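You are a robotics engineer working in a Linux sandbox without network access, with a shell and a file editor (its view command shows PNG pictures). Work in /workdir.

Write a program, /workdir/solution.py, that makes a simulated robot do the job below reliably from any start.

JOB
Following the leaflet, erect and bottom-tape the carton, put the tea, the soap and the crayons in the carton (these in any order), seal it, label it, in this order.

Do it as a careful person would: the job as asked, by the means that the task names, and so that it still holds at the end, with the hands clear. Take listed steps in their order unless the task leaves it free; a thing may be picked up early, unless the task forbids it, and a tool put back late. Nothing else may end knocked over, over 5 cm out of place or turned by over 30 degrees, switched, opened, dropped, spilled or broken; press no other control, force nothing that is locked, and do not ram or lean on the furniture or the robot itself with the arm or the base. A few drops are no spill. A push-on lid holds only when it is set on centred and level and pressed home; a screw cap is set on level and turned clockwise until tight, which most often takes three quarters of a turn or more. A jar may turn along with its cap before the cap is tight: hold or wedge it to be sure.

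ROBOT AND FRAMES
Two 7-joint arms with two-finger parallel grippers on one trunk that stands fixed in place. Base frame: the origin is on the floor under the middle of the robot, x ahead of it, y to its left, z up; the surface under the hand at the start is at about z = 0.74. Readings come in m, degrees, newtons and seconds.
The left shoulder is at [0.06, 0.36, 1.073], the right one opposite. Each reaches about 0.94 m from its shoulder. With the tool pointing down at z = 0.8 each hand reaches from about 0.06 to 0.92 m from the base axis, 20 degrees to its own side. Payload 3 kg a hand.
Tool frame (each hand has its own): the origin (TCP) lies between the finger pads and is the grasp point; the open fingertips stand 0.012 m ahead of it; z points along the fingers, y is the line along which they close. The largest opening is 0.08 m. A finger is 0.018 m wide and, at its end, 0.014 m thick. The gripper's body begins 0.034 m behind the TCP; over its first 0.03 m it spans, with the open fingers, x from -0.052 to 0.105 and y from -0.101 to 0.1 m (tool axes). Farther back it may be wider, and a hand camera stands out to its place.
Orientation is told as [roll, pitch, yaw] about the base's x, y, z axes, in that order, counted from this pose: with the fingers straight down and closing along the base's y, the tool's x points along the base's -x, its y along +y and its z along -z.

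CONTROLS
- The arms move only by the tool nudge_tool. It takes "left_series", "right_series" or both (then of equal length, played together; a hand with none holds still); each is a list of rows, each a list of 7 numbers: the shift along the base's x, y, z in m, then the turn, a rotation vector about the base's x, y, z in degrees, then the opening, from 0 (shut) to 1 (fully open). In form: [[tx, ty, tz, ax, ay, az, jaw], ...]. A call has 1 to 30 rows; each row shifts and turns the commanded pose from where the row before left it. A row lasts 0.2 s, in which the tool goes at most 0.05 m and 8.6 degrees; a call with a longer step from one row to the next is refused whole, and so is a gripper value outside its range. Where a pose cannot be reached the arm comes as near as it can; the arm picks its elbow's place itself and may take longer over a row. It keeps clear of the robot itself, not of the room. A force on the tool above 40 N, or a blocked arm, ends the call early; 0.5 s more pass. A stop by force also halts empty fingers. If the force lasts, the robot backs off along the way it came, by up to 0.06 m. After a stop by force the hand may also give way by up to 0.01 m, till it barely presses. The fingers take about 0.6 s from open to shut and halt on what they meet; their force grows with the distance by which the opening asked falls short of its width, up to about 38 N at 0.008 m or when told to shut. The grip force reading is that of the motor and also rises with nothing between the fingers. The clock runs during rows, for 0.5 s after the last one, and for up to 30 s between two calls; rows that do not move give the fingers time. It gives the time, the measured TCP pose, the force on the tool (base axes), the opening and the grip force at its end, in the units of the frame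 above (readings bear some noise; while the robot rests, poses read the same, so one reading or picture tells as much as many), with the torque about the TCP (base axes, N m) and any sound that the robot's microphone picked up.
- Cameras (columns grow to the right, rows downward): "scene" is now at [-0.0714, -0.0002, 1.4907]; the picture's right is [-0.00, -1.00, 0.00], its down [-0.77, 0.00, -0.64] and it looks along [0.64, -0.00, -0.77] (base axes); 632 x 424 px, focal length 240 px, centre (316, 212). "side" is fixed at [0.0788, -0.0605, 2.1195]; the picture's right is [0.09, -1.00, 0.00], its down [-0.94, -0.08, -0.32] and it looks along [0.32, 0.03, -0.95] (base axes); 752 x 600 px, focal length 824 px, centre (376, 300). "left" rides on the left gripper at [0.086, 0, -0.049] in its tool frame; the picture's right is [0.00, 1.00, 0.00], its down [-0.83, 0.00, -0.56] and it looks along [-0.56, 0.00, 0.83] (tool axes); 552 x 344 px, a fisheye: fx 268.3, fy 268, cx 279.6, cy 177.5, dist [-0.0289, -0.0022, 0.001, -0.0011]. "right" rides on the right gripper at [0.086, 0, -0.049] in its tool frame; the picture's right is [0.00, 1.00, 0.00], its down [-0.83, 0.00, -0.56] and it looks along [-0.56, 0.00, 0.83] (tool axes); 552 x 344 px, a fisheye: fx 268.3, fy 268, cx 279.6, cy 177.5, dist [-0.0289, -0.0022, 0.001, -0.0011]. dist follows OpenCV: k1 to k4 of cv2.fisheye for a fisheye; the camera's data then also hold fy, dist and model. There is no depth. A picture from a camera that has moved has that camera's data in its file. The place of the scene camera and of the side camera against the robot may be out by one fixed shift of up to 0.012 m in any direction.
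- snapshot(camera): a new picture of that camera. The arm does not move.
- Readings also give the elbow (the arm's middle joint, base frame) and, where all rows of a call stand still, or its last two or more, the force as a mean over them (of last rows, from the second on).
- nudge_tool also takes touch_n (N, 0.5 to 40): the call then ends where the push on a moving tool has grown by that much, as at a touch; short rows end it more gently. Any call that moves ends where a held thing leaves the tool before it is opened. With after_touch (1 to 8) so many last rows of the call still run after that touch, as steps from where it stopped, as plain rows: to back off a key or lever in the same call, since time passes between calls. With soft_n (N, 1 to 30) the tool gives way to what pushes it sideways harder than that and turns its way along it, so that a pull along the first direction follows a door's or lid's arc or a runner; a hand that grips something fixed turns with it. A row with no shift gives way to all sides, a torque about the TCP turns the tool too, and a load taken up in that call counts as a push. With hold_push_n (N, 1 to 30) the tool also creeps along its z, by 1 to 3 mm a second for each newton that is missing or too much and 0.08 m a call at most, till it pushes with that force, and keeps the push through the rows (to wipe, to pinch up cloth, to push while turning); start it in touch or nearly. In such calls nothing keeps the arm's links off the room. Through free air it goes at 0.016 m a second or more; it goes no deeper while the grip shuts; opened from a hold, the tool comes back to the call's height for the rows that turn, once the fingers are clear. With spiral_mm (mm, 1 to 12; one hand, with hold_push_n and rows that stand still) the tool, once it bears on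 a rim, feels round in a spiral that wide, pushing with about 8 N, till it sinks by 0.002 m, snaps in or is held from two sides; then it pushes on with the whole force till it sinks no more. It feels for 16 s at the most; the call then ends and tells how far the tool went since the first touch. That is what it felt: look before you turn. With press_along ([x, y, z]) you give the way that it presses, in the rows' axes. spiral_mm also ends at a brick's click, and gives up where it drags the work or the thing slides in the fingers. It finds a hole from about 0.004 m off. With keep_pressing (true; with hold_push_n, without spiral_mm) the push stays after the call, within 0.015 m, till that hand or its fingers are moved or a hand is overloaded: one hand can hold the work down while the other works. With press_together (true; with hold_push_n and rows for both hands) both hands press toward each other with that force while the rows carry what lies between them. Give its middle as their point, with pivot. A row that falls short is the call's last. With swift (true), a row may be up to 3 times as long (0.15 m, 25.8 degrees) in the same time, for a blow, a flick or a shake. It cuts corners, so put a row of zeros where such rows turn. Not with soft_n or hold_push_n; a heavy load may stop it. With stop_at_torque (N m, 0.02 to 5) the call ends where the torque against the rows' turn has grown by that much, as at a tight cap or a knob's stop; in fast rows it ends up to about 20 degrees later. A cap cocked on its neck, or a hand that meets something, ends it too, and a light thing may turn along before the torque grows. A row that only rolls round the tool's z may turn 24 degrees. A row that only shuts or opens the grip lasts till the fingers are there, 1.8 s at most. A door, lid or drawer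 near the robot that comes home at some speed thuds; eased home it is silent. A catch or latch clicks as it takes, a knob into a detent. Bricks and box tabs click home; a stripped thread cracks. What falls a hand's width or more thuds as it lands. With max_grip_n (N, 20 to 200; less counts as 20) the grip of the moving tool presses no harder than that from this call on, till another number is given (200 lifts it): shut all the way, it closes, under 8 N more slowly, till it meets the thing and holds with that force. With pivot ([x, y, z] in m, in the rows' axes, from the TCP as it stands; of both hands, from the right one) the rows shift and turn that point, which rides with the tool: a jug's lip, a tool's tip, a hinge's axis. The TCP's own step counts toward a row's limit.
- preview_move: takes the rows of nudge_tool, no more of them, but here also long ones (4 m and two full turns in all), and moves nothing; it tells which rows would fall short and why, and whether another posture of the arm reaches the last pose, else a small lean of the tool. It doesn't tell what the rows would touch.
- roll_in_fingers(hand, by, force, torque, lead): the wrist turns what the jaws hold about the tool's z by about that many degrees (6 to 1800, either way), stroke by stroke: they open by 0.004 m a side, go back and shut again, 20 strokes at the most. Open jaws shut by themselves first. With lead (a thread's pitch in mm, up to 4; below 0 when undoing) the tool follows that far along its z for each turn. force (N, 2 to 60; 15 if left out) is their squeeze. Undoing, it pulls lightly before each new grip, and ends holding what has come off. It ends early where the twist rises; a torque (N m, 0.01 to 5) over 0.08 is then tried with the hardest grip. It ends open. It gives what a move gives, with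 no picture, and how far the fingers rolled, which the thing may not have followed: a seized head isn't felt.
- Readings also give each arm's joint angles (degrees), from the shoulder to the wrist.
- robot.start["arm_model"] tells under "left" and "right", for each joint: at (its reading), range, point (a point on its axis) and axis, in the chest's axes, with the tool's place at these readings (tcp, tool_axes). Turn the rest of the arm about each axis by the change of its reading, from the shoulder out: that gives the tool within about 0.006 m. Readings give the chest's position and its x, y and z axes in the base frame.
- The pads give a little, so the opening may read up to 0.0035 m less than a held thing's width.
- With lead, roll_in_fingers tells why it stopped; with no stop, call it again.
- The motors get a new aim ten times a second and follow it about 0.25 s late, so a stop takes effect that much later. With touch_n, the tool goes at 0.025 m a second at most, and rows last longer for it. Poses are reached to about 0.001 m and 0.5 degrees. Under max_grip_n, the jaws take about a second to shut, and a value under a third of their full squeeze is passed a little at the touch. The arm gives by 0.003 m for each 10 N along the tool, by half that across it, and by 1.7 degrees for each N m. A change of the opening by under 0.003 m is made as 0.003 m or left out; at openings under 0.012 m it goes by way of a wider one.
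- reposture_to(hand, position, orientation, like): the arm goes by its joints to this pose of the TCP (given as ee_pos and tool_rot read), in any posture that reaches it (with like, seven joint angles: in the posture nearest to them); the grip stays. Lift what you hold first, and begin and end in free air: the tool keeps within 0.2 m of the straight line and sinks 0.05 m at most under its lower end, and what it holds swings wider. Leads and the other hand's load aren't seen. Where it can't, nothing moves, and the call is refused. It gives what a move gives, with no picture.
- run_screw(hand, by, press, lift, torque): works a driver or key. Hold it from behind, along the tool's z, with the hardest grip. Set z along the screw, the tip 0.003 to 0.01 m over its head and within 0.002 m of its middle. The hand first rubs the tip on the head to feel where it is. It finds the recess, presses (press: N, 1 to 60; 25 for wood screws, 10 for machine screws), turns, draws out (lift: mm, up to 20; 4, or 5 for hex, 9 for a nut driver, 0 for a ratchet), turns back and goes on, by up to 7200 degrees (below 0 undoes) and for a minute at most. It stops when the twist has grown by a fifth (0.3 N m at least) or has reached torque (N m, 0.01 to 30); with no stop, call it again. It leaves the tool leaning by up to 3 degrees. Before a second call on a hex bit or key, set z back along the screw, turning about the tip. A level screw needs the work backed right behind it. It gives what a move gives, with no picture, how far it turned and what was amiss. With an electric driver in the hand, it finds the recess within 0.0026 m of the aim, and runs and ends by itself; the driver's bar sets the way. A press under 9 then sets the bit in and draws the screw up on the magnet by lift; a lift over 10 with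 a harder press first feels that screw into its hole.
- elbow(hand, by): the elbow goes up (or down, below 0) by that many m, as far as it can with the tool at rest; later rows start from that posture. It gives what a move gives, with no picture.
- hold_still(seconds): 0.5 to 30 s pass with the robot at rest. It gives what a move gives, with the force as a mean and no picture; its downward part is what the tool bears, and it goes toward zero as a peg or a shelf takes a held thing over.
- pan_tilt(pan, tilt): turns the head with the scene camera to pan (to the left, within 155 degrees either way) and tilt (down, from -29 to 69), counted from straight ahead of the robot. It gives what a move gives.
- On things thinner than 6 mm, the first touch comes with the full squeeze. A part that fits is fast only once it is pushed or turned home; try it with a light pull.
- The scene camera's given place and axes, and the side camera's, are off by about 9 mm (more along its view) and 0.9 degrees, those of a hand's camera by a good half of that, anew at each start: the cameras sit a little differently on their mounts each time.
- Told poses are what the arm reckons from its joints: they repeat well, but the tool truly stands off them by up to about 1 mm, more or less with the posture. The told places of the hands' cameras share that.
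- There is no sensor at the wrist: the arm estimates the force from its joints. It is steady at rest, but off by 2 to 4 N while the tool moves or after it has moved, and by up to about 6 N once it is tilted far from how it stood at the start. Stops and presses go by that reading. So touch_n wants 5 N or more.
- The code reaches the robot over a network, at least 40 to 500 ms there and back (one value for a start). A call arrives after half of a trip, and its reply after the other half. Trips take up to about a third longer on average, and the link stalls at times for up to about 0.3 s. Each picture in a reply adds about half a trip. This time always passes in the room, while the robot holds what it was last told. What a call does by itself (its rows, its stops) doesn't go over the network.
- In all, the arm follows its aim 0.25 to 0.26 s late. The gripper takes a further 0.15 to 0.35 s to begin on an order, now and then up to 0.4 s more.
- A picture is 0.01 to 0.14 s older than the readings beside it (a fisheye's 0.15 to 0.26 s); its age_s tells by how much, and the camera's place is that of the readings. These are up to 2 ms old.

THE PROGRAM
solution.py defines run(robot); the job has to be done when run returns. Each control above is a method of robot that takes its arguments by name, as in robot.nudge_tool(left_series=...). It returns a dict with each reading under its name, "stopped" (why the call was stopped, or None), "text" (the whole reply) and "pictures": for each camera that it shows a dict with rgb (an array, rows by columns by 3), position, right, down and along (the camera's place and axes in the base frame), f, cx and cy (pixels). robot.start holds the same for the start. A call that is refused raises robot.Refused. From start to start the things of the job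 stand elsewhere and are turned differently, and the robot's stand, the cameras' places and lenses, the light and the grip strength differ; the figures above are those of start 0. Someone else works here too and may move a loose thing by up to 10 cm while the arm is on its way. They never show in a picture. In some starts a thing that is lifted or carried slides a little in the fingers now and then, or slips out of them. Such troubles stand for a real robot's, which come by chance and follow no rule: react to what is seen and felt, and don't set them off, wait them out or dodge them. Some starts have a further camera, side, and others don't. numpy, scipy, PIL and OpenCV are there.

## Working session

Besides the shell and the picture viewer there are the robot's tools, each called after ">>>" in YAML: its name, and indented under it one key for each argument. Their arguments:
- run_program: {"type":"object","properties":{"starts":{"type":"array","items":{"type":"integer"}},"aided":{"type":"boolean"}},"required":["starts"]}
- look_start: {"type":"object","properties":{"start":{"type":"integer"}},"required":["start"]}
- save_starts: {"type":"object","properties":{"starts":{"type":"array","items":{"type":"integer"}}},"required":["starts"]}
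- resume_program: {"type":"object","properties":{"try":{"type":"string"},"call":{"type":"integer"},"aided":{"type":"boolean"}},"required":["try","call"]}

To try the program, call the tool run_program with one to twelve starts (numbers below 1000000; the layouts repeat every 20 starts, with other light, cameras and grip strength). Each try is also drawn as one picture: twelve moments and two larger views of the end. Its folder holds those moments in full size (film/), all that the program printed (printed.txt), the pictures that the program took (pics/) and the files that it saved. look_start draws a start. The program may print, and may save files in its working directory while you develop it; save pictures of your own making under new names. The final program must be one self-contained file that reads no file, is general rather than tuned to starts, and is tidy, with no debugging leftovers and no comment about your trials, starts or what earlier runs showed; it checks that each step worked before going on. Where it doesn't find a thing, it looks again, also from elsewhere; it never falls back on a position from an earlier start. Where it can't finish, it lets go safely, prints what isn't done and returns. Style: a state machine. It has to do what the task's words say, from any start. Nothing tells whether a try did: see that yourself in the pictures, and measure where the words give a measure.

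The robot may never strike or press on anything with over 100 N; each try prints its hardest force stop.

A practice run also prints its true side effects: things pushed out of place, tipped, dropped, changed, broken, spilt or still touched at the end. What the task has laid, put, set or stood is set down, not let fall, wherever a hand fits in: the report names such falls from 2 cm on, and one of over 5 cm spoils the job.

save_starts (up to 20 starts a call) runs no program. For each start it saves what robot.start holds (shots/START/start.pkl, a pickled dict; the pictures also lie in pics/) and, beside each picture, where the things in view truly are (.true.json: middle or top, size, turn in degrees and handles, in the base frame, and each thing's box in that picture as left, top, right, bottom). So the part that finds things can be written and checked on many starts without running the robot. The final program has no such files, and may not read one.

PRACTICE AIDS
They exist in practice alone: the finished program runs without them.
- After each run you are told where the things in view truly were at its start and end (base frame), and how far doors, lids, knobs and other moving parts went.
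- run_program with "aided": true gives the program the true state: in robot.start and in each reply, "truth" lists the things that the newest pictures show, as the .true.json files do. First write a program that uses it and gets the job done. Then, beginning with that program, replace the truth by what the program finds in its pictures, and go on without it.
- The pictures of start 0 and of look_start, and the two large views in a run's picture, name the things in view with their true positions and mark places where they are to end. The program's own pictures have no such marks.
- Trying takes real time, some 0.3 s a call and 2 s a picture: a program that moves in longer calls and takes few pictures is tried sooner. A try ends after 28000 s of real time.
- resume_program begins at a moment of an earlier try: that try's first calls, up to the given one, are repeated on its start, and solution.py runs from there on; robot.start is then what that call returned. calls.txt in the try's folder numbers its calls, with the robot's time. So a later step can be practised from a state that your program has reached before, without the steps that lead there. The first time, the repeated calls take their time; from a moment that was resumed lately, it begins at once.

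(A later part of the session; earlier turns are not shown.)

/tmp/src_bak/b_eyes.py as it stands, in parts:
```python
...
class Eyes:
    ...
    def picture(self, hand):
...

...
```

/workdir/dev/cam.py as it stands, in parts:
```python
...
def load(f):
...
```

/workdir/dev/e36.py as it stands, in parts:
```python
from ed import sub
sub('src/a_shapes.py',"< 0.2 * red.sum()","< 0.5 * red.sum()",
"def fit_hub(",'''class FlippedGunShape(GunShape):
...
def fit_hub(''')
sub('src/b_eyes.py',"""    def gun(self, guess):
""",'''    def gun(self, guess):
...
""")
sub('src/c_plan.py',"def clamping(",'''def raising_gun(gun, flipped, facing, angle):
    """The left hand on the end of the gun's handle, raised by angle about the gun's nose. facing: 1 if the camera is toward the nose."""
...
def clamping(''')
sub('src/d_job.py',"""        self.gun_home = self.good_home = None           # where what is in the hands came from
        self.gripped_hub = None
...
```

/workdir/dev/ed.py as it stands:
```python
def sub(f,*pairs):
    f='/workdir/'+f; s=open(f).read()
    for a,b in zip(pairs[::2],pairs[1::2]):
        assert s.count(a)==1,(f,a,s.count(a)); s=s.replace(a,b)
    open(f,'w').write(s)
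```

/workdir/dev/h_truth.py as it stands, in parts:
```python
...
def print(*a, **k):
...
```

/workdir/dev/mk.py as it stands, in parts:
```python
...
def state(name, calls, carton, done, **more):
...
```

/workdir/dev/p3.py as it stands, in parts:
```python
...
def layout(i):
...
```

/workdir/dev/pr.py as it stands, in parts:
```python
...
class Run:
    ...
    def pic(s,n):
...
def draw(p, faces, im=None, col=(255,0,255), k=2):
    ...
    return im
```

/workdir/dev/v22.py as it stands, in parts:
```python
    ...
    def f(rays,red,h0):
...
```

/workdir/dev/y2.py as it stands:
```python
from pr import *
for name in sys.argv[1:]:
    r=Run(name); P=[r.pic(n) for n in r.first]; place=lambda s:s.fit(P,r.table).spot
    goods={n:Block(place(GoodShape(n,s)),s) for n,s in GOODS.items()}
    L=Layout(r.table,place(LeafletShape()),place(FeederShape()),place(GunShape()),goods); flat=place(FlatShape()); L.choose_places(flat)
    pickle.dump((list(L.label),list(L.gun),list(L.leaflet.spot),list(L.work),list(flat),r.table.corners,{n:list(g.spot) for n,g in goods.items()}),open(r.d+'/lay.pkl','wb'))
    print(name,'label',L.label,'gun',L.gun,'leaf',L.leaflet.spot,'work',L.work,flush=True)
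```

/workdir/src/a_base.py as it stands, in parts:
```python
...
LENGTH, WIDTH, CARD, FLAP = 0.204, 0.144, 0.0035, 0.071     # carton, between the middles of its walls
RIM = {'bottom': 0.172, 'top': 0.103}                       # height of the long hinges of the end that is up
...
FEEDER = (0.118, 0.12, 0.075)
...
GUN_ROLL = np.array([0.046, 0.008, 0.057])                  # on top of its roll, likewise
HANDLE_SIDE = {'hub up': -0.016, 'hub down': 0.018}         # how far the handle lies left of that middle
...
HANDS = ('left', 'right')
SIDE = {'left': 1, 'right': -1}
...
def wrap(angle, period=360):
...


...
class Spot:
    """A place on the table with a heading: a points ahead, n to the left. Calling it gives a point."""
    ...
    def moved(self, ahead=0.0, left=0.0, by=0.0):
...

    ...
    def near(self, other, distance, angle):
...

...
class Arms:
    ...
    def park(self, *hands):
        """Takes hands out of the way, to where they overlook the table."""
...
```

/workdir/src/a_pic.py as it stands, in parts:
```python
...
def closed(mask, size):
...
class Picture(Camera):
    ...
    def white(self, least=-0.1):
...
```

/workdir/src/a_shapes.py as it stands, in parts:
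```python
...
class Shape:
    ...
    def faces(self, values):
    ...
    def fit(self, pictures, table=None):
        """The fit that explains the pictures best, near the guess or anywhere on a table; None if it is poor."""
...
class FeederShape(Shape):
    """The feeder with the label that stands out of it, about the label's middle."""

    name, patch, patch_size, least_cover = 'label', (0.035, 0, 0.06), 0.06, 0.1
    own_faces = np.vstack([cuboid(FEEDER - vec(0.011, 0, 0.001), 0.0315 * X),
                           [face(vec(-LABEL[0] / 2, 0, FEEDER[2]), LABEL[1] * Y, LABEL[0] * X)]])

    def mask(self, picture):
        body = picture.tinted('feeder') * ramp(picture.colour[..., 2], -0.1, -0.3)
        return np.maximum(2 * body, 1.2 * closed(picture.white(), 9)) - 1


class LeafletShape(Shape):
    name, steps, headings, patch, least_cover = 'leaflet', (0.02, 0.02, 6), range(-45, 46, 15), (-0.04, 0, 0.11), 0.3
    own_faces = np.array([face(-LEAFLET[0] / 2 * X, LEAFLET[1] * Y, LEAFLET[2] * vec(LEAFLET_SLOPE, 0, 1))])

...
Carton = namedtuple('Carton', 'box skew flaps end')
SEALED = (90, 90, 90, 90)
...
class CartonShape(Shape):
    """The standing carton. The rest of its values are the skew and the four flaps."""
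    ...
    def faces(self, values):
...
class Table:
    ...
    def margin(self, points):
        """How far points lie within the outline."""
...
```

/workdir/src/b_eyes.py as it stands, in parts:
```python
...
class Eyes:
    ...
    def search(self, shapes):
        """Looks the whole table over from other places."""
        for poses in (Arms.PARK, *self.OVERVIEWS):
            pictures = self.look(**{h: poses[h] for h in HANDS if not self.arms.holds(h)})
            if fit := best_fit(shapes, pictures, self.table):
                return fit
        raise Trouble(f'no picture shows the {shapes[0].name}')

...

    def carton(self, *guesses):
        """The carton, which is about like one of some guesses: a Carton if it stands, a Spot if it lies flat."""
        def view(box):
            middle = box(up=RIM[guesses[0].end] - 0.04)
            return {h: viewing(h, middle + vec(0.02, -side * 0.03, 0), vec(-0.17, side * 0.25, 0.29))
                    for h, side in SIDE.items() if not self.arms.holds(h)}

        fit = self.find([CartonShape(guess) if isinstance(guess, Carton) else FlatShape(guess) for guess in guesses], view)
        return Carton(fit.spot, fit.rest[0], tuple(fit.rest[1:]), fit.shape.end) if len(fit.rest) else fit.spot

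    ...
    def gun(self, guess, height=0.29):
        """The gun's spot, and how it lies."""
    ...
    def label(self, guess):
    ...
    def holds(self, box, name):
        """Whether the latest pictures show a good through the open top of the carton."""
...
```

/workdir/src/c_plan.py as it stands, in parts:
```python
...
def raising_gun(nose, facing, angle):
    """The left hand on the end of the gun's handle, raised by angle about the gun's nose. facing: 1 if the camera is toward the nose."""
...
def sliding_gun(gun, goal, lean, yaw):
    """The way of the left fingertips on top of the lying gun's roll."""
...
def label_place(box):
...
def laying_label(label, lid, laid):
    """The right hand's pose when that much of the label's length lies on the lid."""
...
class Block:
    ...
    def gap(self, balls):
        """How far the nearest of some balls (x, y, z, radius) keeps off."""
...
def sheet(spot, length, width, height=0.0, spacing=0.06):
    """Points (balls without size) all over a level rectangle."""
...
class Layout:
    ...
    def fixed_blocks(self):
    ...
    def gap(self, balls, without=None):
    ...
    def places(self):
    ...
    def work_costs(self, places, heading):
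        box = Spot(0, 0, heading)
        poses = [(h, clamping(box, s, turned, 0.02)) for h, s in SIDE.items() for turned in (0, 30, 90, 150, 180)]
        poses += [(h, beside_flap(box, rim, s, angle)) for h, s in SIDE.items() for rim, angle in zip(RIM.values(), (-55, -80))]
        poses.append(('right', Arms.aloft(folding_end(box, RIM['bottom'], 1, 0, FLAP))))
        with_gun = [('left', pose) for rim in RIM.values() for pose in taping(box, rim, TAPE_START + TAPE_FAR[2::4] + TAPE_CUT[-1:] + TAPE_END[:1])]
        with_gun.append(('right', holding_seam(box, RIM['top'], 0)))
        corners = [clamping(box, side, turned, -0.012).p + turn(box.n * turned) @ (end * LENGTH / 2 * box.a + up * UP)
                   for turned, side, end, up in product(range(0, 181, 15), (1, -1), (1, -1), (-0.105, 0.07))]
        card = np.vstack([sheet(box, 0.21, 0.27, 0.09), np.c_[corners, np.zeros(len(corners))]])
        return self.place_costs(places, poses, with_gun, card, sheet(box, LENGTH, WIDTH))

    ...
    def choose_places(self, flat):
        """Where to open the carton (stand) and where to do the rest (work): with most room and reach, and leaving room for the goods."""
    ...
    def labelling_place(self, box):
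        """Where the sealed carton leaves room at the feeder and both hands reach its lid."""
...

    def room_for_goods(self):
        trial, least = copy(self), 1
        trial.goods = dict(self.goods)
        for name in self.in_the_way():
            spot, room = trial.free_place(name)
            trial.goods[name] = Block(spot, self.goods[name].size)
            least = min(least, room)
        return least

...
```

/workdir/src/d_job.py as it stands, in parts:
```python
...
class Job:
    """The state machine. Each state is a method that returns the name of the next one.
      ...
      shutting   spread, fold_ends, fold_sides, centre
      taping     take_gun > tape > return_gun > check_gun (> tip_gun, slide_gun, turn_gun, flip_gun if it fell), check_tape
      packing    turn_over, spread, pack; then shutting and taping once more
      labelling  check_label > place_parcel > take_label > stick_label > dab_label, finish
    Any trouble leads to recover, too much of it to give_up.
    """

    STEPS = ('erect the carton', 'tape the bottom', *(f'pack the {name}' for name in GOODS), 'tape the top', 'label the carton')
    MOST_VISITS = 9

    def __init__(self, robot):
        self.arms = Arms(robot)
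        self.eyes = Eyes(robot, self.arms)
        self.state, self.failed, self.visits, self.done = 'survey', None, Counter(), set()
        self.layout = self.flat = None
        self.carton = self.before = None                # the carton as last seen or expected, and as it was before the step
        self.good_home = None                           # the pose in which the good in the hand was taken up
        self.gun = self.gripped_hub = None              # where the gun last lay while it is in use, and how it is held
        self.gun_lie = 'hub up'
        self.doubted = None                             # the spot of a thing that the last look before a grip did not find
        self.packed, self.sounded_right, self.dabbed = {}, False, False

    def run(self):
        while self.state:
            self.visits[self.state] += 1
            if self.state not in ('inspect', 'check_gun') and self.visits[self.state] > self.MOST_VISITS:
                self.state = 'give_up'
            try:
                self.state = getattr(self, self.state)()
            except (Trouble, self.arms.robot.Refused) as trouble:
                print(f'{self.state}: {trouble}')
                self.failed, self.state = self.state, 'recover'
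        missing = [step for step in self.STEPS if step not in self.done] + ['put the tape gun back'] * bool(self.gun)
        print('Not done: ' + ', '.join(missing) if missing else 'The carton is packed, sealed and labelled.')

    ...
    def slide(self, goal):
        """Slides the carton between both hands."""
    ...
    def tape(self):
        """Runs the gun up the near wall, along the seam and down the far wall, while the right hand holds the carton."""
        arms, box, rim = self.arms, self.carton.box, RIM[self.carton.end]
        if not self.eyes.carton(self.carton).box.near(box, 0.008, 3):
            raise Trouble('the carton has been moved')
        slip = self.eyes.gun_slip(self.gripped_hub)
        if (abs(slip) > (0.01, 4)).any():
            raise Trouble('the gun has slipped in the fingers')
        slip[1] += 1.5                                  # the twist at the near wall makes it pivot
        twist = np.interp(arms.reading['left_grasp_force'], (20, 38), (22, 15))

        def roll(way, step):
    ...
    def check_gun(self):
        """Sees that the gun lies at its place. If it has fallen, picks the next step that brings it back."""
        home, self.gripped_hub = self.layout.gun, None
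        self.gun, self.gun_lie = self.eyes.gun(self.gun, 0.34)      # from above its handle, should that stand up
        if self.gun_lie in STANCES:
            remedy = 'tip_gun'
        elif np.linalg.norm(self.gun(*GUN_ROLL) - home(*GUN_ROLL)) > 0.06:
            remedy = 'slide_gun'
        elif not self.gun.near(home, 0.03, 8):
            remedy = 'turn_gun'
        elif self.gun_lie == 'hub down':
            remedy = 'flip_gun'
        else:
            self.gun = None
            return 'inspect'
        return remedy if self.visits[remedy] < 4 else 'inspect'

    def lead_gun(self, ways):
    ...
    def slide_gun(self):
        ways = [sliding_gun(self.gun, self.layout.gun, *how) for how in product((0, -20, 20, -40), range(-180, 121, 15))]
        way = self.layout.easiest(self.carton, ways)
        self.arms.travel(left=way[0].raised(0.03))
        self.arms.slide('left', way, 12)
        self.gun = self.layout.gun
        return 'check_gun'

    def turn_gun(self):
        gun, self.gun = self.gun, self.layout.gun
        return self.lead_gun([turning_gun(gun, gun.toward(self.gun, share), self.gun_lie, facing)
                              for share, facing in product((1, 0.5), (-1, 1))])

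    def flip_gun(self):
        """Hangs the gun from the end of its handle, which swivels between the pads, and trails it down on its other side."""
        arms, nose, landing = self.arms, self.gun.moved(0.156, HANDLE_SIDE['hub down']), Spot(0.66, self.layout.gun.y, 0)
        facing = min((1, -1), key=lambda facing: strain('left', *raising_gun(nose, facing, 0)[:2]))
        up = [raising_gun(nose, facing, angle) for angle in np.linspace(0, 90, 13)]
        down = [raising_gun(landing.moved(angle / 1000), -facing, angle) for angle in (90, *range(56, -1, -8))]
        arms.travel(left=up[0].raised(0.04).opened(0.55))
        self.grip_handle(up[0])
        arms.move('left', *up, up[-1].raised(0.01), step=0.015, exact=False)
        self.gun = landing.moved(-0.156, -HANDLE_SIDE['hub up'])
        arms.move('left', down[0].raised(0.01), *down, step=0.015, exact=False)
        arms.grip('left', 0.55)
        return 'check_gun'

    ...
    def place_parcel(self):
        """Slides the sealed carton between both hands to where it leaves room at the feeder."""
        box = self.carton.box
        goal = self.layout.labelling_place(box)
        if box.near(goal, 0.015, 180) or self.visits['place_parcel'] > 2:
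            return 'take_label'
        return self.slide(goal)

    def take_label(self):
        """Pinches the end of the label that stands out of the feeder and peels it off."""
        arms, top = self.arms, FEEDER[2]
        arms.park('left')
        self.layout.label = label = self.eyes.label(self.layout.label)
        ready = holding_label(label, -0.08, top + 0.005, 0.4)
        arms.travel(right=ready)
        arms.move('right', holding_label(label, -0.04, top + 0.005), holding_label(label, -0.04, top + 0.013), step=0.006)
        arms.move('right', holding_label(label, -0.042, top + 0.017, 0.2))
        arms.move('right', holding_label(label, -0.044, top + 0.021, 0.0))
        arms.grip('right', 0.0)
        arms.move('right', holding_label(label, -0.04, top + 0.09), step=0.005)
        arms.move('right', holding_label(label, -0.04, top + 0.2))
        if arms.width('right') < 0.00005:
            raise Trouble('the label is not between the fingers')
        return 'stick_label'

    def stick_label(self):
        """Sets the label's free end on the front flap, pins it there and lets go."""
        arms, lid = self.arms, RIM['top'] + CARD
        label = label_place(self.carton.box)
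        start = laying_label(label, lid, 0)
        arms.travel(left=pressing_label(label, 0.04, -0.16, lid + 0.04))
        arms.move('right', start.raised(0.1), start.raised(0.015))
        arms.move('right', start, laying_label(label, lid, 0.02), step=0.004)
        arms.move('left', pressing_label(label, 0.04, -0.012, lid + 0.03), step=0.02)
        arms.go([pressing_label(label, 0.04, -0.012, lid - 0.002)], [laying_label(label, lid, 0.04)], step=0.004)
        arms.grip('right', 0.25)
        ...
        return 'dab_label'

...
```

```bash
cd /workdir; export OMP_NUM_THREADS=1; python3 - <<'E'
import sys; sys.path.insert(0,'dev')
from ed import sub
sub('src/a_shapes.py', """        return np.maximum(2 * body, 1.2 * closed(picture.white(), 9)) - 1
""", """        return np.maximum(2 * body, 1.2 * closed(picture.white(), 9)) - 1

    def plausible(self, values, pictures):
        \"\"\"From afar it looks the same from behind, but it offers its label toward the robot.\"\"\"
        return abs(wrap(values[2])) < 90
""", """    name, patch, patch_size, least_cover = 'label', (0.035, 0, 0.06), 0.06, 0.1""",
"""    name, headings, patch, patch_size, least_cover = 'label', range(-75, 76, 15), (0.035, 0, 0.06), 0.06, 0.1""")
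sub('src/c_plan.py', """    def room_for_goods(self):""", """    def flipping_place(self):
        \"\"\"Near the gun's own place, but not too near the shoulder, and with room for its nose to trail.\"\"\"
        def room(spot):
            trail = sheet(spot.moved(0.1), 0.4, 0.14)
            return min(0.03, self.table.margin(trail).min(), *[block.gap(trail) for block in self.fixed_blocks()])

        return max((Spot(max(self.gun.x, 0.56), self.gun.y + left, heading) for left in (0, 0.03, 0.06) for heading in (10, 0, 20)), key=room)

    def room_for_goods(self):""")
sub('src/d_job.py', """        home, self.gripped_hub = self.layout.gun, None
        self.gun, self.gun_lie = self.eyes.gun(self.gun, 0.34)      # from above its handle, should that stand up
""", """        self.gripped_hub = None
        self.gun, self.gun_lie = self.eyes.gun(self.gun, 0.34)      # from above its handle, should that stand up
        goal = self.gun_goal()
""", "home(*GUN_ROLL)) > 0.06", "goal(*GUN_ROLL)) > 0.06", "self.gun.near(home, 0.03, 8)", "self.gun.near(goal, 0.03, 8)",
"return remedy if self.visits[remedy] < 4 else 'inspect'\n", """return remedy if self.visits[remedy] < 6 else 'inspect'

    def gun_goal(self):
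        return self.layout.flipping_place() if self.gun_lie == 'hub down' else self.layout.gun
""",
"""        ways = [sliding_gun(self.gun, self.layout.gun, *how) for how in product((0, -20, 20, -40), range(-180, 121, 15))]
""", """        goal = self.gun_goal()
        ways = [sliding_gun(self.gun, goal, *how) for how in product((0, -20, 20, -40), range(-180, 121, 15))]
""", """        self.arms.slide('left', way, 12)
        self.gun = self.layout.gun
""", """        self.arms.slide('left', way, 12)
        self.gun = goal
""", "gun, self.gun = self.gun, self.layout.gun", "gun, self.gun = self.gun, self.gun_goal()",
"""        arms, nose, landing = self.arms, self.gun.moved(0.156, HANDLE_SIDE['hub down']), Spot(0.66, self.layout.gun.y, 0)
""", """        arms, nose = self.arms, self.gun.moved(0.156, HANDLE_SIDE['hub down'])
""", "raising_gun(landing.moved(angle / 1000)", "raising_gun(nose.moved(angle / 1000)",
"""        self.gun = landing.moved(-0.156, -HANDLE_SIDE['hub up'])
""", "",
"""    MOST_VISITS = 9
""", """    MOST_VISITS = {'inspect': 200, 'check_gun': 60, 'recover': 20}      # to any other state: 9
""", "if self.state not in ('inspect', 'check_gun') and self.visits[self.state] > self.MOST_VISITS:", "if self.visits[self.state] > self.MOST_VISITS.get(self.state, 9):",
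"""        box = self.carton.box
        goal = self.layout.labelling_place(box)
        if box.near(goal, 0.015, 180) or self.visits['place_parcel'] > 2:
""", """        self.arms.park('left')
        box, self.layout.label = self.carton.box, self.eyes.label(self.layout.label)
        goal = self.layout.labelling_place(box)
        if box.near(goal, 0.015, 180) or self.visits['place_parcel'] > 3:
""", """        arms, top = self.arms, FEEDER[2]
        arms.park('left')
        self.layout.label = label = self.eyes.label(self.layout.label)
""", """        arms, label, top = self.arms, self.layout.label, FEEDER[2]
""")
E
cd dev; (python3 y2.py 087_start10{0,1,2,3,4,5} 095_start113 > /tmp/o1 &  python3 y2.py 087_start1{06,07,08,09,10,11} > /tmp/o2; wait); cat /tmp/o1 /tmp/o2 | sed 's/heading //g'; sed -n '/def spread(/,/def fold_ends/p' ../src/d_job.py
```

```text
087_start100 label (0.690, -0.246) 21.8 gun (0.543, 0.416) 2.7 leaf (0.849, 0.190) 1.5 work (0.480, -0.040) 0.0
087_start101 label (0.540, -0.241) -29.1 gun (0.483, 0.408) 3.6 leaf (0.769, 0.066) 2.1 work (0.390, -0.060) 0.0
087_start102 label (0.513, -0.204) 20.8 gun (0.595, 0.528) 2.8 leaf (0.798, 0.113) -7.9 work (0.450, 0.210) -15.0
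087_start103 label (0.564, -0.191) -0.2 gun (0.534, 0.504) 10.0 leaf (0.874, 0.179) 0.2 work (0.490, 0.120) -15.0
087_start104 label (0.602, -0.144) 24.9 gun (0.649, 0.635) 2.8 leaf (0.909, 0.180) -2.2 work (0.510, 0.140) -10.0
087_start105 label (0.614, -0.240) 0.0 gun (0.583, 0.456) 10.0 leaf (0.924, 0.131) 0.0 work (0.520, 0.050) -5.0
095_start113 label (0.663, -0.109) 0.6 gun (0.603, 0.588) 12.4 leaf (0.912, 0.290) -6.2 work (0.510, 0.120) -10.0
087_start106 label (0.504, -0.138) -3.4 gun (0.457, 0.443) -1.0 leaf (0.790, 0.084) -3.2 work (0.440, 0.130) -20.0
087_start107 label (0.566, -0.345) 18.6 gun (0.565, 0.357) 7.2 leaf (0.826, -0.034) -6.0 work (0.460, -0.050) 0.0
087_start108 label (0.537, -0.063) -17.8 gun (0.569, 0.574) 9.2 leaf (0.846, 0.217) -16.7 work (0.470, 0.210) -15.0
087_start109 label (0.654, -0.105) 9.2 gun (0.568, 0.501) 22.4 leaf (0.884, 0.096) 4.9 work (0.490, 0.090) -15.0
087_start110 label (0.663, -0.240) -0.4 gun (0.634, 0.454) 10.0 leaf (0.975, 0.129) 0.2 work (0.540, 0.050) 0.0
087_start111 label (0.585, -0.089) -1.9 gun (0.582, 0.620) -3.4 leaf (0.834, 0.288) -18.2 work (0.450, 0.220) -15.0
    def spread(self):
        """Bends the long flaps outward, clear of the short ones; at the top so far that the hand can reach in."""
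        arms, box, rim = self.arms, self.carton.box, RIM[self.carton.end]
        most, rest = (80, 38) if self.carton.end == 'bottom' else (115, 67)
        start = -vec(*self.carton.flaps[2:])
        levers = np.interp(start - start[::-1], (-25, 0, 25), (0.058, 0.053, 0.042))   # evens out the two pushes, or the tube would slide

        def both(angles):
            return [[spreading(box, rim, side, angle, lever) for angle in column]
                    for side, column, lever in zip((1, -1), np.transpose(angles), levers)]

        arms.travel(**{h: way[0] for h, way in zip(HANDS, both([start - 14]))})
        arms.go(*both([np.minimum(start + by, most) for by in np.linspace(0, most - start.min(), 14)]))
        arms.wait(1 if self.carton.end == 'bottom' else 4)
        arms.go(*both([(angle, angle) for angle in np.linspace(most, rest - 20, 5)]))
        self.carton = self.carton._replace(flaps=(0, 0, -rest, -rest))
        return 'inspect'

    def fold_ends(self):
```

```bash
cd /workdir/dev; export OMP_NUM_THREADS=1; ls ../runs/095_start119/pics/*.png | xargs -n1 basename | awk -F_ '$1>300 && $1<380{printf "%s%s ",$1,substr($2,1,1)}'; cat > y4.py <<'E'
from pr import *
r=Run('095_start119'); out=[]
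ns=[n for n in r.files if 315<n<350 and r.files[n][0]=='left' and n+1 in r.files]
for a,fl in zip(ns[-2:],((0,0,0,0),(0,0,-50,-50))):
    s=CartonShape(Carton(Spot(0.43,0.03,-20),92,fl,'top')); P=[r.pic(a),r.pic(a+1)]; f=s.fit(P,r.table); print(a,f.spot,f.rest)
    out.append(np.hstack([draw(p,s.faces(s.best),k=1) for p in P]))
cv2.imwrite('/tmp/a.png',np.vstack(out)[...,::-1])
E
python3 y4.py; for d in ../runs/0[6-8]*_start{19,39,59,79,99}; do [ -f $d/log.txt ] && (echo $d; grep -A8 "== spread" $d/log.txt | tail -9 | cut -c1-150 | sed -E 's/ q[-0-9,]+//g'| grep 'spread+1[123]'; grep 'see carton' $d/log.txt | tail -5 | head -1 | cut -c1-50); done 2>/dev/null
```

```text
315l 322l 323r 327r 343l 344r 361l 362r 367r 374r ../runs/064_start39
../runs/073_start79
518 spread+11 repos t994 L F1,1,-2 w80.0 R F4,-1,-1 w80.0 
519 spread+11 repos t995 L F0,-1,-1 w80.0 R F3,0,0 w80.0 
520 spread+11 nudge t997 L F1,-2,0 w0.0 R F0,-2,0 w0.0 
521 spread+12 nudge t1000 L F0,-1,8 w0.0 R F0,-1,10 w0.0 
522 spread+13 hold_ t1005 L F1,-1,7 w0.0 R F0,-1,9 w0.0 
   see carton  398 292 -9.0 92 90 90 90 90  err 0.
../runs/084_start79
375 spread+11 repos t721 L F1,0,0 w80.0 R F2,-1,-1 w80.0 
376 spread+11 repos t722 L F0,1,0 w80.0 R F2,0,1 w80.0 
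377 spread+11 nudge t724 L F1,-1,0 w0.0 R F0,2,-2 w0.0 
378 spread+12 nudge t727 L F1,-3,6 w0.0 R F1,-4,16 w0.0 
379 spread+13 hold_ t732 L F2,-2,6 w0.0 R F1,-4,16 w0.0 
   see carton  433 30 -20 92 88 88 44 46  err 0.7 Traceback (most recent call last):
  File "/workdir/dev/y4.py", line 5, in <module>
    s=CartonShape(Carton(Spot(0.43,0.03,-20),92,fl,'top')); P=[r.pic(a),r.pic(a+1)]; f=s.fit(P,r.table); print(a,f.spot,f.rest)
                                                                                                                 ^^^^^^
AttributeError: 'NoneType' object has no attribute 'spot'
```

View /tmp/a.png

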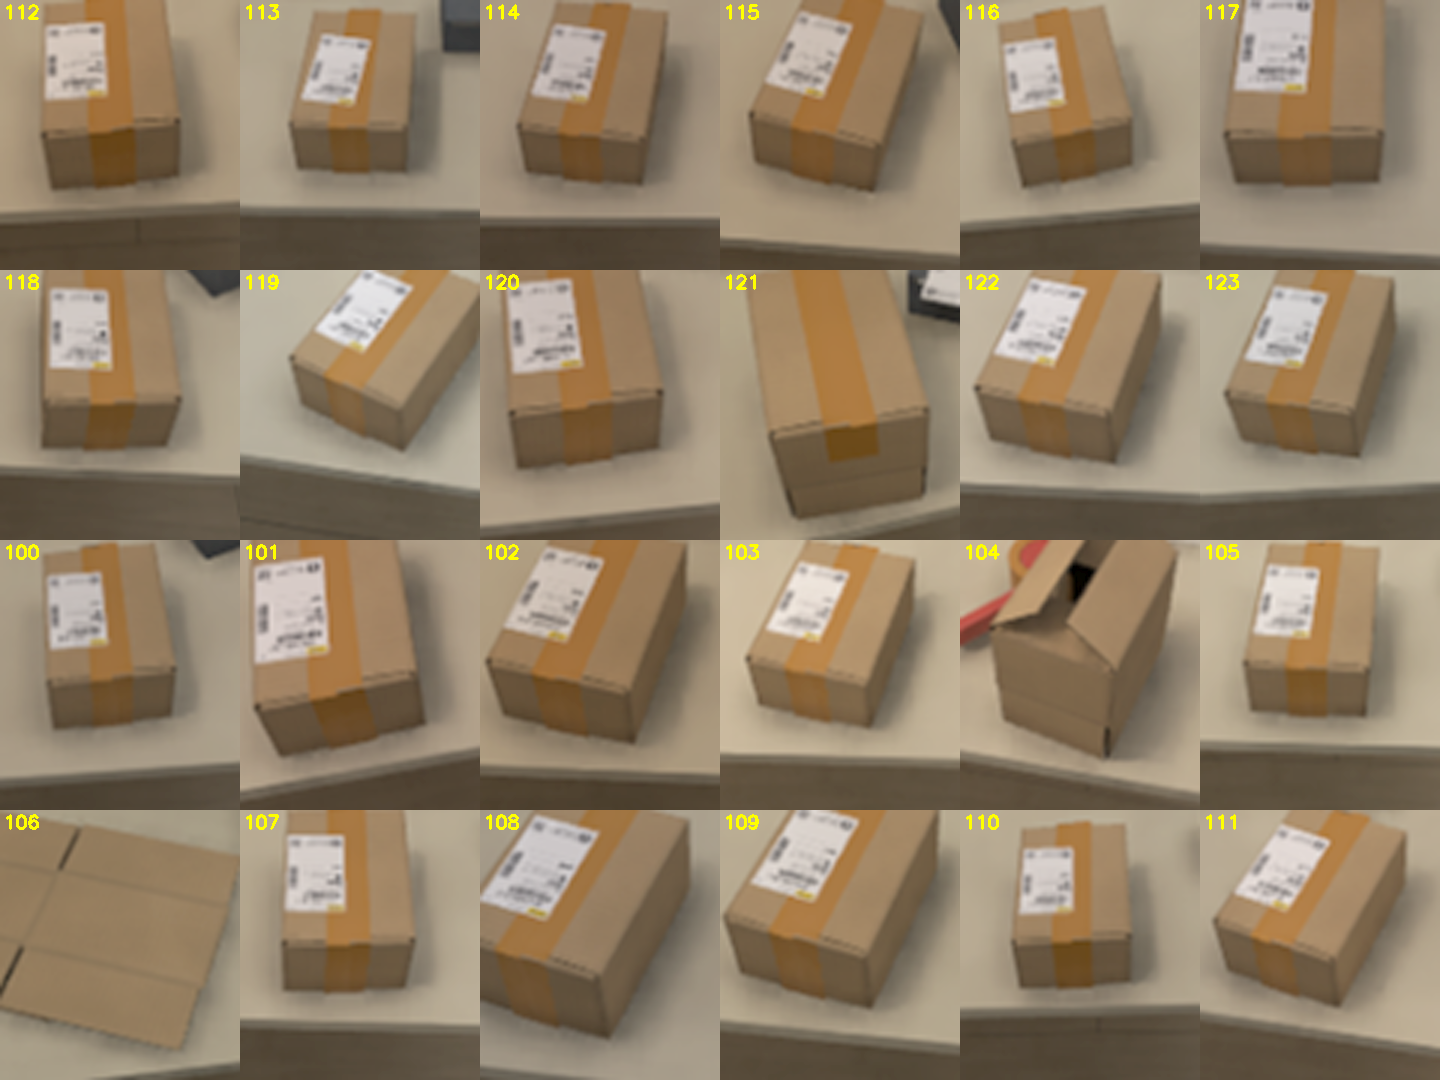

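```bash
cd /workdir/dev; export OMP_NUM_THREADS=1; sed -i 's/315<n<350/330<n<365/' y4.py; rm /tmp/a.png; python3 y4.py
```

```text
343 (0.432, 0.029) heading -20.2 [92.25 -1.5   1.    0.    0.  ]
361 (0.428, 0.031) heading -21.0 [ 92.25  -2.     1.   -61.5  -60.5 ]
```

View /tmp/a.png

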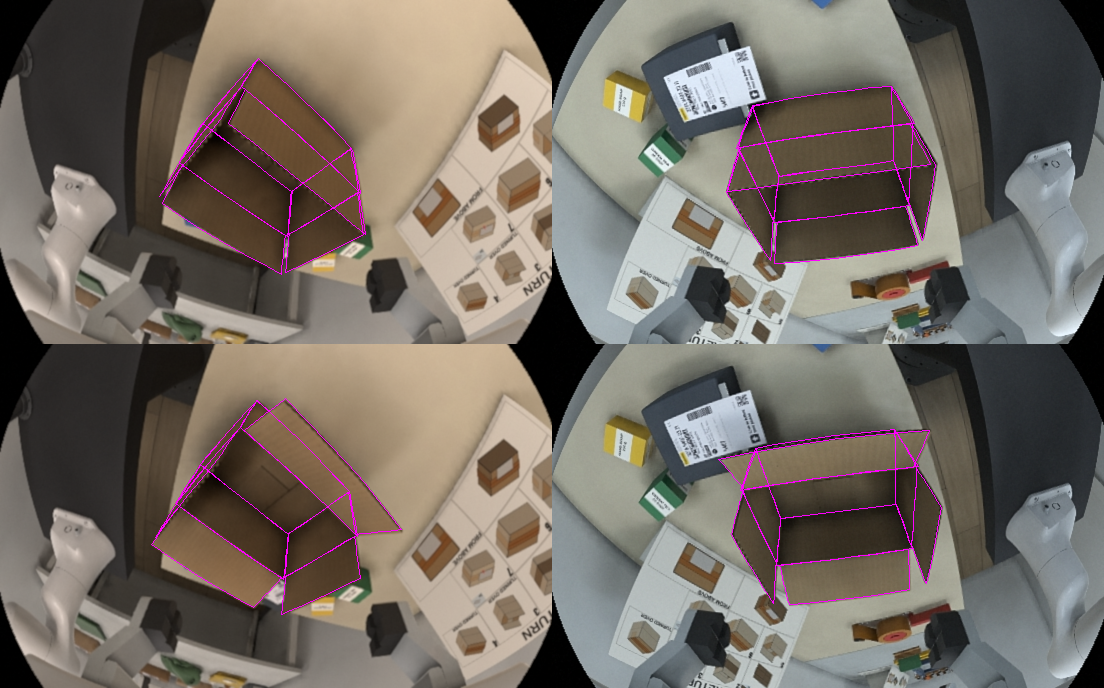

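```bash
cd /workdir/dev; export OMP_NUM_THREADS=1; cat > y5.py <<'E'
import pr, sys, glob, pickle
import numpy as np
def variant(*pairs):
    s=pr.src
    for a,b in pairs: assert a in s; s=s.replace(a,b)
    g={}; exec(s,g); return g
V=[variant(),variant(("sheet(box, 0.21, 0.27, 0.09)","sheet(box, 0.21, 0.27, 0.07)"))]
seen=set()
for f in sorted(glob.glob('../runs/0*/lay.pkl'),key=lambda f:int(f.split('start')[1][:-8])%20)[int(sys.argv[1])::2]:
    i=int(f.split('start')[1][:-8]); lab,gun,leaf,work,flat,corners,goods=pickle.load(open(f,'rb')); o=[]
    for g in V:
        S=g['Spot']; T=g['Table'].__new__(g['Table']); T.corners=corners
        L=g['Layout'](T,S(*leaf),S(*lab),S(*gun),{n:g['Block'](S(*s),g['GOODS'][n]) for n,s in goods.items()}); L.choose_places(S(*flat))
        c,_=L.work_costs(np.array([[L.work.x,L.work.y,0]]),L.work.heading)
        gap=min(b.gap(g['sheet'](L.work,0.2,0.27,0.07,0.01)) for b in L.fixed_blocks())
        o.append(f'{L.work} stand {L.stand.x:.2f},{L.stand.y:.2f} cost {c[0]:.2f} flapgap {gap:.3f}'.replace('heading ',''))
    print('%02d'%(i%20),' | '.join(o),flush=True)
E
(python3 y5.py 0 > /tmp/o1 & python3 y5.py 1 > /tmp/o2; wait); sort /tmp/o1 /tmp/o2
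```

```text
00 (0.480, -0.040) 0.0 stand 0.48,-0.04 cost 0.01 flapgap 0.062 | (0.480, -0.040) 0.0 stand 0.48,-0.04 cost 0.01 flapgap 0.062
00 (0.480, -0.040) 0.0 stand 0.48,-0.04 cost 0.01 flapgap 0.064 | (0.480, -0.040) 0.0 stand 0.48,-0.04 cost 0.01 flapgap 0.064
01 (0.390, -0.060) 0.0 stand 0.43,0.05 cost 1.10 flapgap 0.010 | (0.380, -0.060) 0.0 stand 0.42,0.05 cost 1.12 flapgap 0.018
01 (0.390, -0.060) 0.0 stand 0.43,0.05 cost 1.14 flapgap 0.009 | (0.390, -0.060) 0.0 stand 0.43,0.05 cost 1.17 flapgap 0.009
02 (0.450, 0.210) -15.0 stand 0.47,0.18 cost 1.75 flapgap 0.161 | (0.450, 0.210) -15.0 stand 0.47,0.18 cost 1.75 flapgap 0.161
02 (0.450, 0.210) -15.0 stand 0.47,0.18 cost 1.76 flapgap 0.161 | (0.450, 0.210) -15.0 stand 0.47,0.18 cost 1.76 flapgap 0.161
03 (0.490, 0.120) -15.0 stand 0.49,0.12 cost 0.19 flapgap 0.093 | (0.490, 0.120) -15.0 stand 0.49,0.12 cost 0.19 flapgap 0.093
03 (0.490, 0.120) -15.0 stand 0.49,0.12 cost 0.19 flapgap 0.094 | (0.490, 0.120) -15.0 stand 0.49,0.12 cost 0.19 flapgap 0.094
04 (0.510, 0.140) -10.0 stand 0.51,0.15 cost 0.23 flapgap 0.069 | (0.510, 0.140) -10.0 stand 0.51,0.15 cost 0.23 flapgap 0.069
05 (0.520, 0.050) -5.0 stand 0.52,0.06 cost 0.14 flapgap 0.086 | (0.520, 0.050) -5.0 stand 0.52,0.06 cost 0.14 flapgap 0.086
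06 (0.440, 0.130) -20.0 stand 0.43,0.16 cost 3.78 flapgap 0.046 | (0.440, 0.130) -20.0 stand 0.43,0.16 cost 3.78 flapgap 0.046
07 (0.460, -0.050) 0.0 stand 0.47,-0.04 cost 0.03 flapgap 0.093 | (0.460, -0.050) 0.0 stand 0.47,-0.04 cost 0.03 flapgap 0.093
08 (0.470, 0.210) -15.0 stand 0.46,0.23 cost 1.04 flapgap 0.050 | (0.470, 0.210) -15.0 stand 0.46,0.23 cost 1.04 flapgap 0.050
09 (0.490, 0.090) -15.0 stand 0.48,0.15 cost 0.16 flapgap 0.044 | (0.490, 0.090) -15.0 stand 0.48,0.15 cost 0.16 flapgap 0.044
10 (0.540, 0.050) 0.0 stand 0.56,0.05 cost 0.12 flapgap 0.094 | (0.540, 0.050) 0.0 stand 0.56,0.05 cost 0.12 flapgap 0.094
11 (0.450, 0.220) -15.0 stand 0.47,0.20 cost 1.84 flapgap 0.101 | (0.450, 0.220) -15.0 stand 0.47,0.20 cost 1.84 flapgap 0.101
12 (0.540, 0.050) 0.0 stand 0.56,0.05 cost 0.11 flapgap 0.094 | (0.540, 0.050) 0.0 stand 0.56,0.05 cost 0.11 flapgap 0.094
13 (0.510, 0.120) -10.0 stand 0.51,0.15 cost 0.18 flapgap 0.048 | (0.510, 0.120) -10.0 stand 0.51,0.15 cost 0.18 flapgap 0.048
14 (0.450, -0.050) -10.0 stand 0.47,0.03 cost 0.13 flapgap 0.025 | (0.450, -0.050) -10.0 stand 0.47,0.03 cost 0.16 flapgap 0.025
15 (0.450, -0.020) -15.0 stand 0.43,0.07 cost 0.38 flapgap 0.012 | (0.400, -0.060) 0.0 stand 0.42,0.07 cost 0.49 flapgap 0.018
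16 (0.530, 0.040) 5.0 stand 0.53,0.05 cost 0.06 flapgap 0.136 | (0.530, 0.040) 5.0 stand 0.53,0.05 cost 0.06 flapgap 0.136
17 (0.350, -0.060) 0.0 stand 0.40,0.08 cost 2.42 flapgap 0.003 | (0.340, -0.060) 0.0 stand 0.40,0.08 cost 3.13 flapgap 0.013
18 (0.440, -0.060) 0.0 stand 0.47,0.00 cost 0.19 flapgap 0.045 | (0.440, -0.060) 0.0 stand 0.47,0.00 cost 0.19 flapgap 0.045
19 (0.430, 0.030) -20.0 stand 0.43,0.16 cost 3.57 flapgap -0.005 | (0.430, 0.100) -20.0 stand 0.43,0.16 cost 4.49 flapgap 0.018
```

```bash
cd /workdir; export OMP_NUM_THREADS=1; python3 - <<'E'
import sys; sys.path.insert(0,'dev')
from ed import sub
sub('src/d_job.py', """        most, rest = (80, 38) if self.carton.end == 'bottom' else (115, 67)
""", """        room_below = min(block.gap(sheet(box, 0.2, 0.27, 0.068, 0.02)) for block in self.layout.fixed_blocks()) > 0
        most, rest = (80, 38) if self.carton.end == 'bottom' else (115, 67) if room_below else (107, 61)
""",
"""        arms, lid = self.arms, RIM['top'] + CARD
        label = label_place(self.carton.box)
        start = laying_label(label, lid, 0)
""", """        seen = self.eyes.carton(self.carton, busy='right')
        if not seen.box.near(self.carton.box, 0.005, 2):
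            self.carton = seen
        arms, label, lid = self.arms, label_place(self.carton.box), RIM['top'] + CARD
        start = laying_label(label, lid, 0)
""", "if not self.eyes.carton(self.carton).box.near(box, 0.008, 3):", "if not self.eyes.carton(self.carton, busy='left').box.near(box, 0.008, 3):")
sub('src/b_eyes.py', "def carton(self, *guesses):", "def carton(self, *guesses, busy=None):",
"for h, side in SIDE.items() if not self.arms.holds(h)}", "for h, side in SIDE.items() if h != busy}")
E
cat dev/h_log.py
```

```text
# ==== dev harness: log + record
import sys as _sys, pickle as _pickle, traceback as _tb, time as _time
_LOG = open('log.txt', 'w'); _T = {}; _N = [0]; _REC = []
def log(*a): print(*a, file=_LOG, flush=True)
def _where():
    f = _sys._getframe(2)
    while f and not f.f_code.co_qualname.startswith(('Job', 'Eyes')): f = f.f_back
    return f'{f.f_code.co_name}+{f.f_lineno - f.f_code.co_firstlineno}' if f else ''
_call = Arms.call
def _logged(self, control, **k):
    _N[0] += 1
    err = None
    try: _call(self, control, **k)
    except Trouble as e: err = e
    except Exception as e: log(_N[0], _where(), control, 'REFUSED', e); raise
    r = self.reading; f = lambda h: ','.join(str(int(round(v))) for v in r[h + '_wrist_force'])
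    hs = [h for h in HANDS if h + '_series' in k] or HANDS
    log(_N[0], _where(), control[:5], f"t{r['time_s']:.0f}", *[f"{h[0].upper()} F{f(h)} w{r[h + '_width'] * 1000:.1f} q" + ','.join(str(int(v)) for v in r[h + '_joint angles']) for h in hs],
        *[l[:150] for l in r['text'].splitlines() if l.startswith('heard') or 'out of reach' in l], r['stopped'] or '')
    if err: raise err
Arms.call = _logged
class _Spy:
    def __init__(s, robot): s.r = robot
    def __getattr__(s, n): return getattr(s.r, n)
    def snapshot(s, camera):
        _N[0] += 1; r = s.r.snapshot(camera=camera); r['pictures'][camera].update(call=_N[0], camera=camera)
        for t in _things(r): _T[t['name']] = dict(t, call=_N[0])
        return r
def _things(r):
    t = r.get('truth') or []
    return t['things'] if isinstance(t, dict) else t
def _plain(v):
    if isinstance(v, Spot): return ('Spot', v.x, v.y, v.heading)
    if isinstance(v, Carton): return ('Carton', *map(_plain, v))
    if isinstance(v, Layout): return ('Layout', {k: _plain(x) for k, x in vars(v).items()})
    if isinstance(v, Block): return ('Block', _plain(v.spot), v.size, v.slope)
    if isinstance(v, Table): return ('Table', v.corners)
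    if isinstance(v, Pose): return ('Pose', *v)
    if type(v) is dict: return {k: _plain(x) for k, x in v.items()}
    if type(v) in (list, tuple): return type(v)(map(_plain, v))
    return v
def _rich(v):
    if type(v) is tuple and v and isinstance(v[0], str) and v[0] in ('Spot', 'Carton', 'Block', 'Pose'): return globals()[v[0]](*map(_rich, v[1:]))
    if type(v) is tuple and v and isinstance(v[0], str) and v[0] == 'Layout':
        L = Layout.__new__(Layout); vars(L).update(_rich(v[1])); return L
    if type(v) is tuple and v and isinstance(v[0], str) and v[0] == 'Table':
        L = Table.__new__(Table); L.corners = v[1]; return L
    if type(v) is dict: return {k: _rich(x) for k, x in v.items()}
    if type(v) in (list, tuple): return type(v)(map(_rich, v))
    return v
_STATES = {}
def _enter(job, name):
    log(f'== {name} @{_N[0]}')
    _STATES[_N[0]] = ({k: _plain(v) for k, v in vars(job).items() if k not in ('arms', 'eyes')} | {'state': name}, _plain(job.arms.aim),
                      {k: _plain(v) for k, v in vars(job.eyes).items() if k not in ('arms', 'robot', 'pictures')})
    _STATES[_N[0]] = _pickle.loads(_pickle.dumps(_STATES[_N[0]]))
    _pickle.dump(_STATES, open('states.pkl', 'wb'))
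def _wrap_state(name):
    inner = getattr(Job, name)
    def outer(self, *a, **k):
        if self.state == name and not a: 
            _enter(self, name)
            if name in STOP and _N[0] > _N0[0]: raise SystemExit
        return inner(self, *a, **k)
    setattr(Job, name, outer)
_N0 = [0]
def run(robot):
    for n, v in list(vars(Job).items()):
        if callable(v) and not n.startswith('_') and n != 'run': _wrap_state(n)
    for t in _things(robot.start): _T[t['name']] = dict(t, call=0)
    job = Job(_Spy(robot)); t0 = _time.time()
    if RESUME:
        _N[0] = _N0[0] = RESUME[0]; j, aim, e = _rich(_pickle.loads(RESUME[1])); vars(job).update(j); vars(job.eyes).update(e); job.arms.aim = aim or job.arms.aim
    try: job.run()
    except SystemExit: print('stopped at', job.state)
    except Exception: log(_tb.format_exc()); print(_N[0], job.state, _tb.format_exc().splitlines()[-1][:200])
    log('real', round(_time.time() - t0), 'cpu', round(_time.process_time()))
```

```bash
cd /workdir; export OMP_NUM_THREADS=1; python3 - <<'E'
import sys; sys.path.insert(0,'dev')
from ed import sub
sub('src/b_eyes.py', "{h: poses[h] for h in HANDS if not self.arms.holds(h)}", "{h: poses[h] for h in HANDS if self.arms.aim[h].jaw > 0}",
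'"""Looks the whole table over from other places."""', '"""Looks the whole table over from other places, with the hands that are open."""')
E
cd dev; cat > y6.py <<'E'
from mk import *
state('095_start121',{446:'check_gun',395:'check_gun'},Carton(Spot(0.394,-0.063,0),87.3,SEALED,'bottom'),['erect the carton'],goods=dict(tea=Spot(0.51,-0.379,30),soap=Spot(0.64,-0.388,120)),sounded_right=True)
state('095_start123',{601:'check_gun'},Carton(Spot(0.49,0.12,-15),92.2,(88,88,48,48),'top'),Job.STEPS[:5])
E
python3 y6.py; cd ..; ./B resume=95_121@446 stop=turn_over
```

```text
095_start121 (0.483, 0.409) heading 3.9 (0.390, -0.060) heading 0.0 (0.770, 0.065) heading 2.1
095_start123 (0.534, 0.504) heading 9.6 (0.490, 0.120) heading -15.0 (0.874, 0.181) heading 0.2
```

>>> resume_program:
  try: "095_start121"
  call: 446
  aided: true

```text
start 121: the program ran to its end; ended at 1051 s after 75 calls; force stops 1, the hardest at 40 N; side effects: none; picture: runs/096_start121/film.png
truly, at the start (base frame, m): tea middle [0.42, -0.2, 0.77], turned -17.0 degrees; carton inside top [0.413, 0.143, 0.813], turned -105.0 degrees; soap middle [0.334, -0.178, 0.757], turned 11.0 degrees; crayons middle [0.365, -0.383, 0.754], turned 88.0 degrees; return waybill middle [0.541, -0.239, 0.815], turned -119.0 degrees; label feeder middle [0.564, -0.252, 0.777], turned -119.0 degrees; carton left top flap middle [0.544, 0.139, 0.748], turned to 0.0 degrees (shut 90.0, open 0.0); carton front top flap middle [0.54, 0.109, 0.742], turned to 0.0 degrees (shut 90.0, open 0.0); carton left wall middle [0.464, 0.161, 0.748], turned to 2.0 degrees (shut 90.0, open 0.0); leaflet middle [0.765, 0.065, 0.873], turned -88.0 degrees; carton right top flap middle [0.492, -0.054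, 0.744], turned to -0.0 degrees (shut 90.0, open 0.0); carton back top flap middle [0.504, -0.026, 0.751], turned to 0.0 degrees (shut 90.0, open 0.0); carton right wall middle [0.413, -0.033, 0.744], turned to 2.0 degrees (shut 90.0, open 0.0); carton left bottom flap middle [0.385, 0.182, 0.748], turned to 0.0 degrees (shut 90.0, open 0.0); carton back wall middle [0.42, -0.004, 0.751], turned to 178.0 degrees (shut 90.0, open 0.0); carton front bottom flap middle [0.373, 0.154, 0.742], turned to 0.0 degrees (shut 90.0, open 0.0)
truly, at the end (base frame, m): carton middle [0.394, 0.009, 0.861], turned 180.0 degrees; tea middle [0.51, -0.379, 0.77], turned -60.0 degrees; carton inside top [0.394, -0.063, 0.906], turned 180.0 degrees; soap middle [0.64, -0.388, 0.757], turned 30.0 degrees; crayons middle [0.365, -0.383, 0.754], turned 88.0 degrees; return waybill middle [0.541, -0.239, 0.815], turned -119.0 degrees; carton left bottom flap middle [0.457, -0.061, 0.908], turned to 90.0 degrees (shut 90.0, open 0.0); carton left wall middle [0.493, -0.063, 0.861], turned to 87.3 degrees (shut 90.0, open 0.0); carton back bottom flap middle [0.388, -0.099, 0.912], turned to 90.3 degrees (shut 90.0, open 0.0); carton front bottom flap middle [0.394, -0.027, 0.912], turned to 90.3 degrees (shut 90.0, open 0.0); carton back wall middle [0.388, -0.135, 0.861], turned to 92.7 degrees (shut 90.0, open 0.0); label feeder middle [0.564, -0.252, 0.777], turned -119.0 degrees; carton right bottom flap middle [0.325, -0.064, 0.908], turned to 90.0 degrees (shut 90.0, open 0.0); carton left top flap middle [0.493, -0.063, 0.779], turned to -0.5 degrees (shut 90.0, open 0.0); carton right wall middle [0.289, -0.063, 0.861], turned to 87.3 degrees (shut 90.0, open 0.0); carton back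 top flap middle [0.388, -0.134, 0.775], turned to 1.7 degrees (shut 90.0, open 0.0)
truly, parts that move: carton left top flap turns from 90 (shut) to 0 (open) degrees: 0 at the start, -0.6 to 0 on the way, -0.5 at the end; carton front top flap turns from 90 (shut) to 0 (open) degrees: 0 at the start, 0 to 2.4 on the way, 1.4 at the end; carton left wall turns from 90 (shut) to 0 (open) degrees: 2 at the start, 2 to 135 on the way, 87.3 at the end; carton right top flap turns from 90 (shut) to 0 (open) degrees: -0 at the start, -0 to 0.5 on the way, 0.3 at the end; carton back top flap turns from 90 (shut) to 0 (open) degrees: 0 at the start, -0.3 to 5.5 on the way, 1.7 at the end; carton right wall turns from 90 (shut) to 0 (open) degrees: 2 at the start, 2 to 135 on the way, 87.3 at the end; carton left bottom flap turns from 90 (shut) to 0 (open) degrees: 0 at the start, 0 to 114.6 on the way, 90 at the end; carton back wall turns from 90 (shut) to 0 (open) degrees: 178 at the start, 45 to 178 on the way, 92.7 at the end
slide_gun: stopped in row 5 (left hand): the force on the tool passed its limit at 40 N (the readings are from after the stop); the commanded pose is now the measured one
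stopped at turn_over
```

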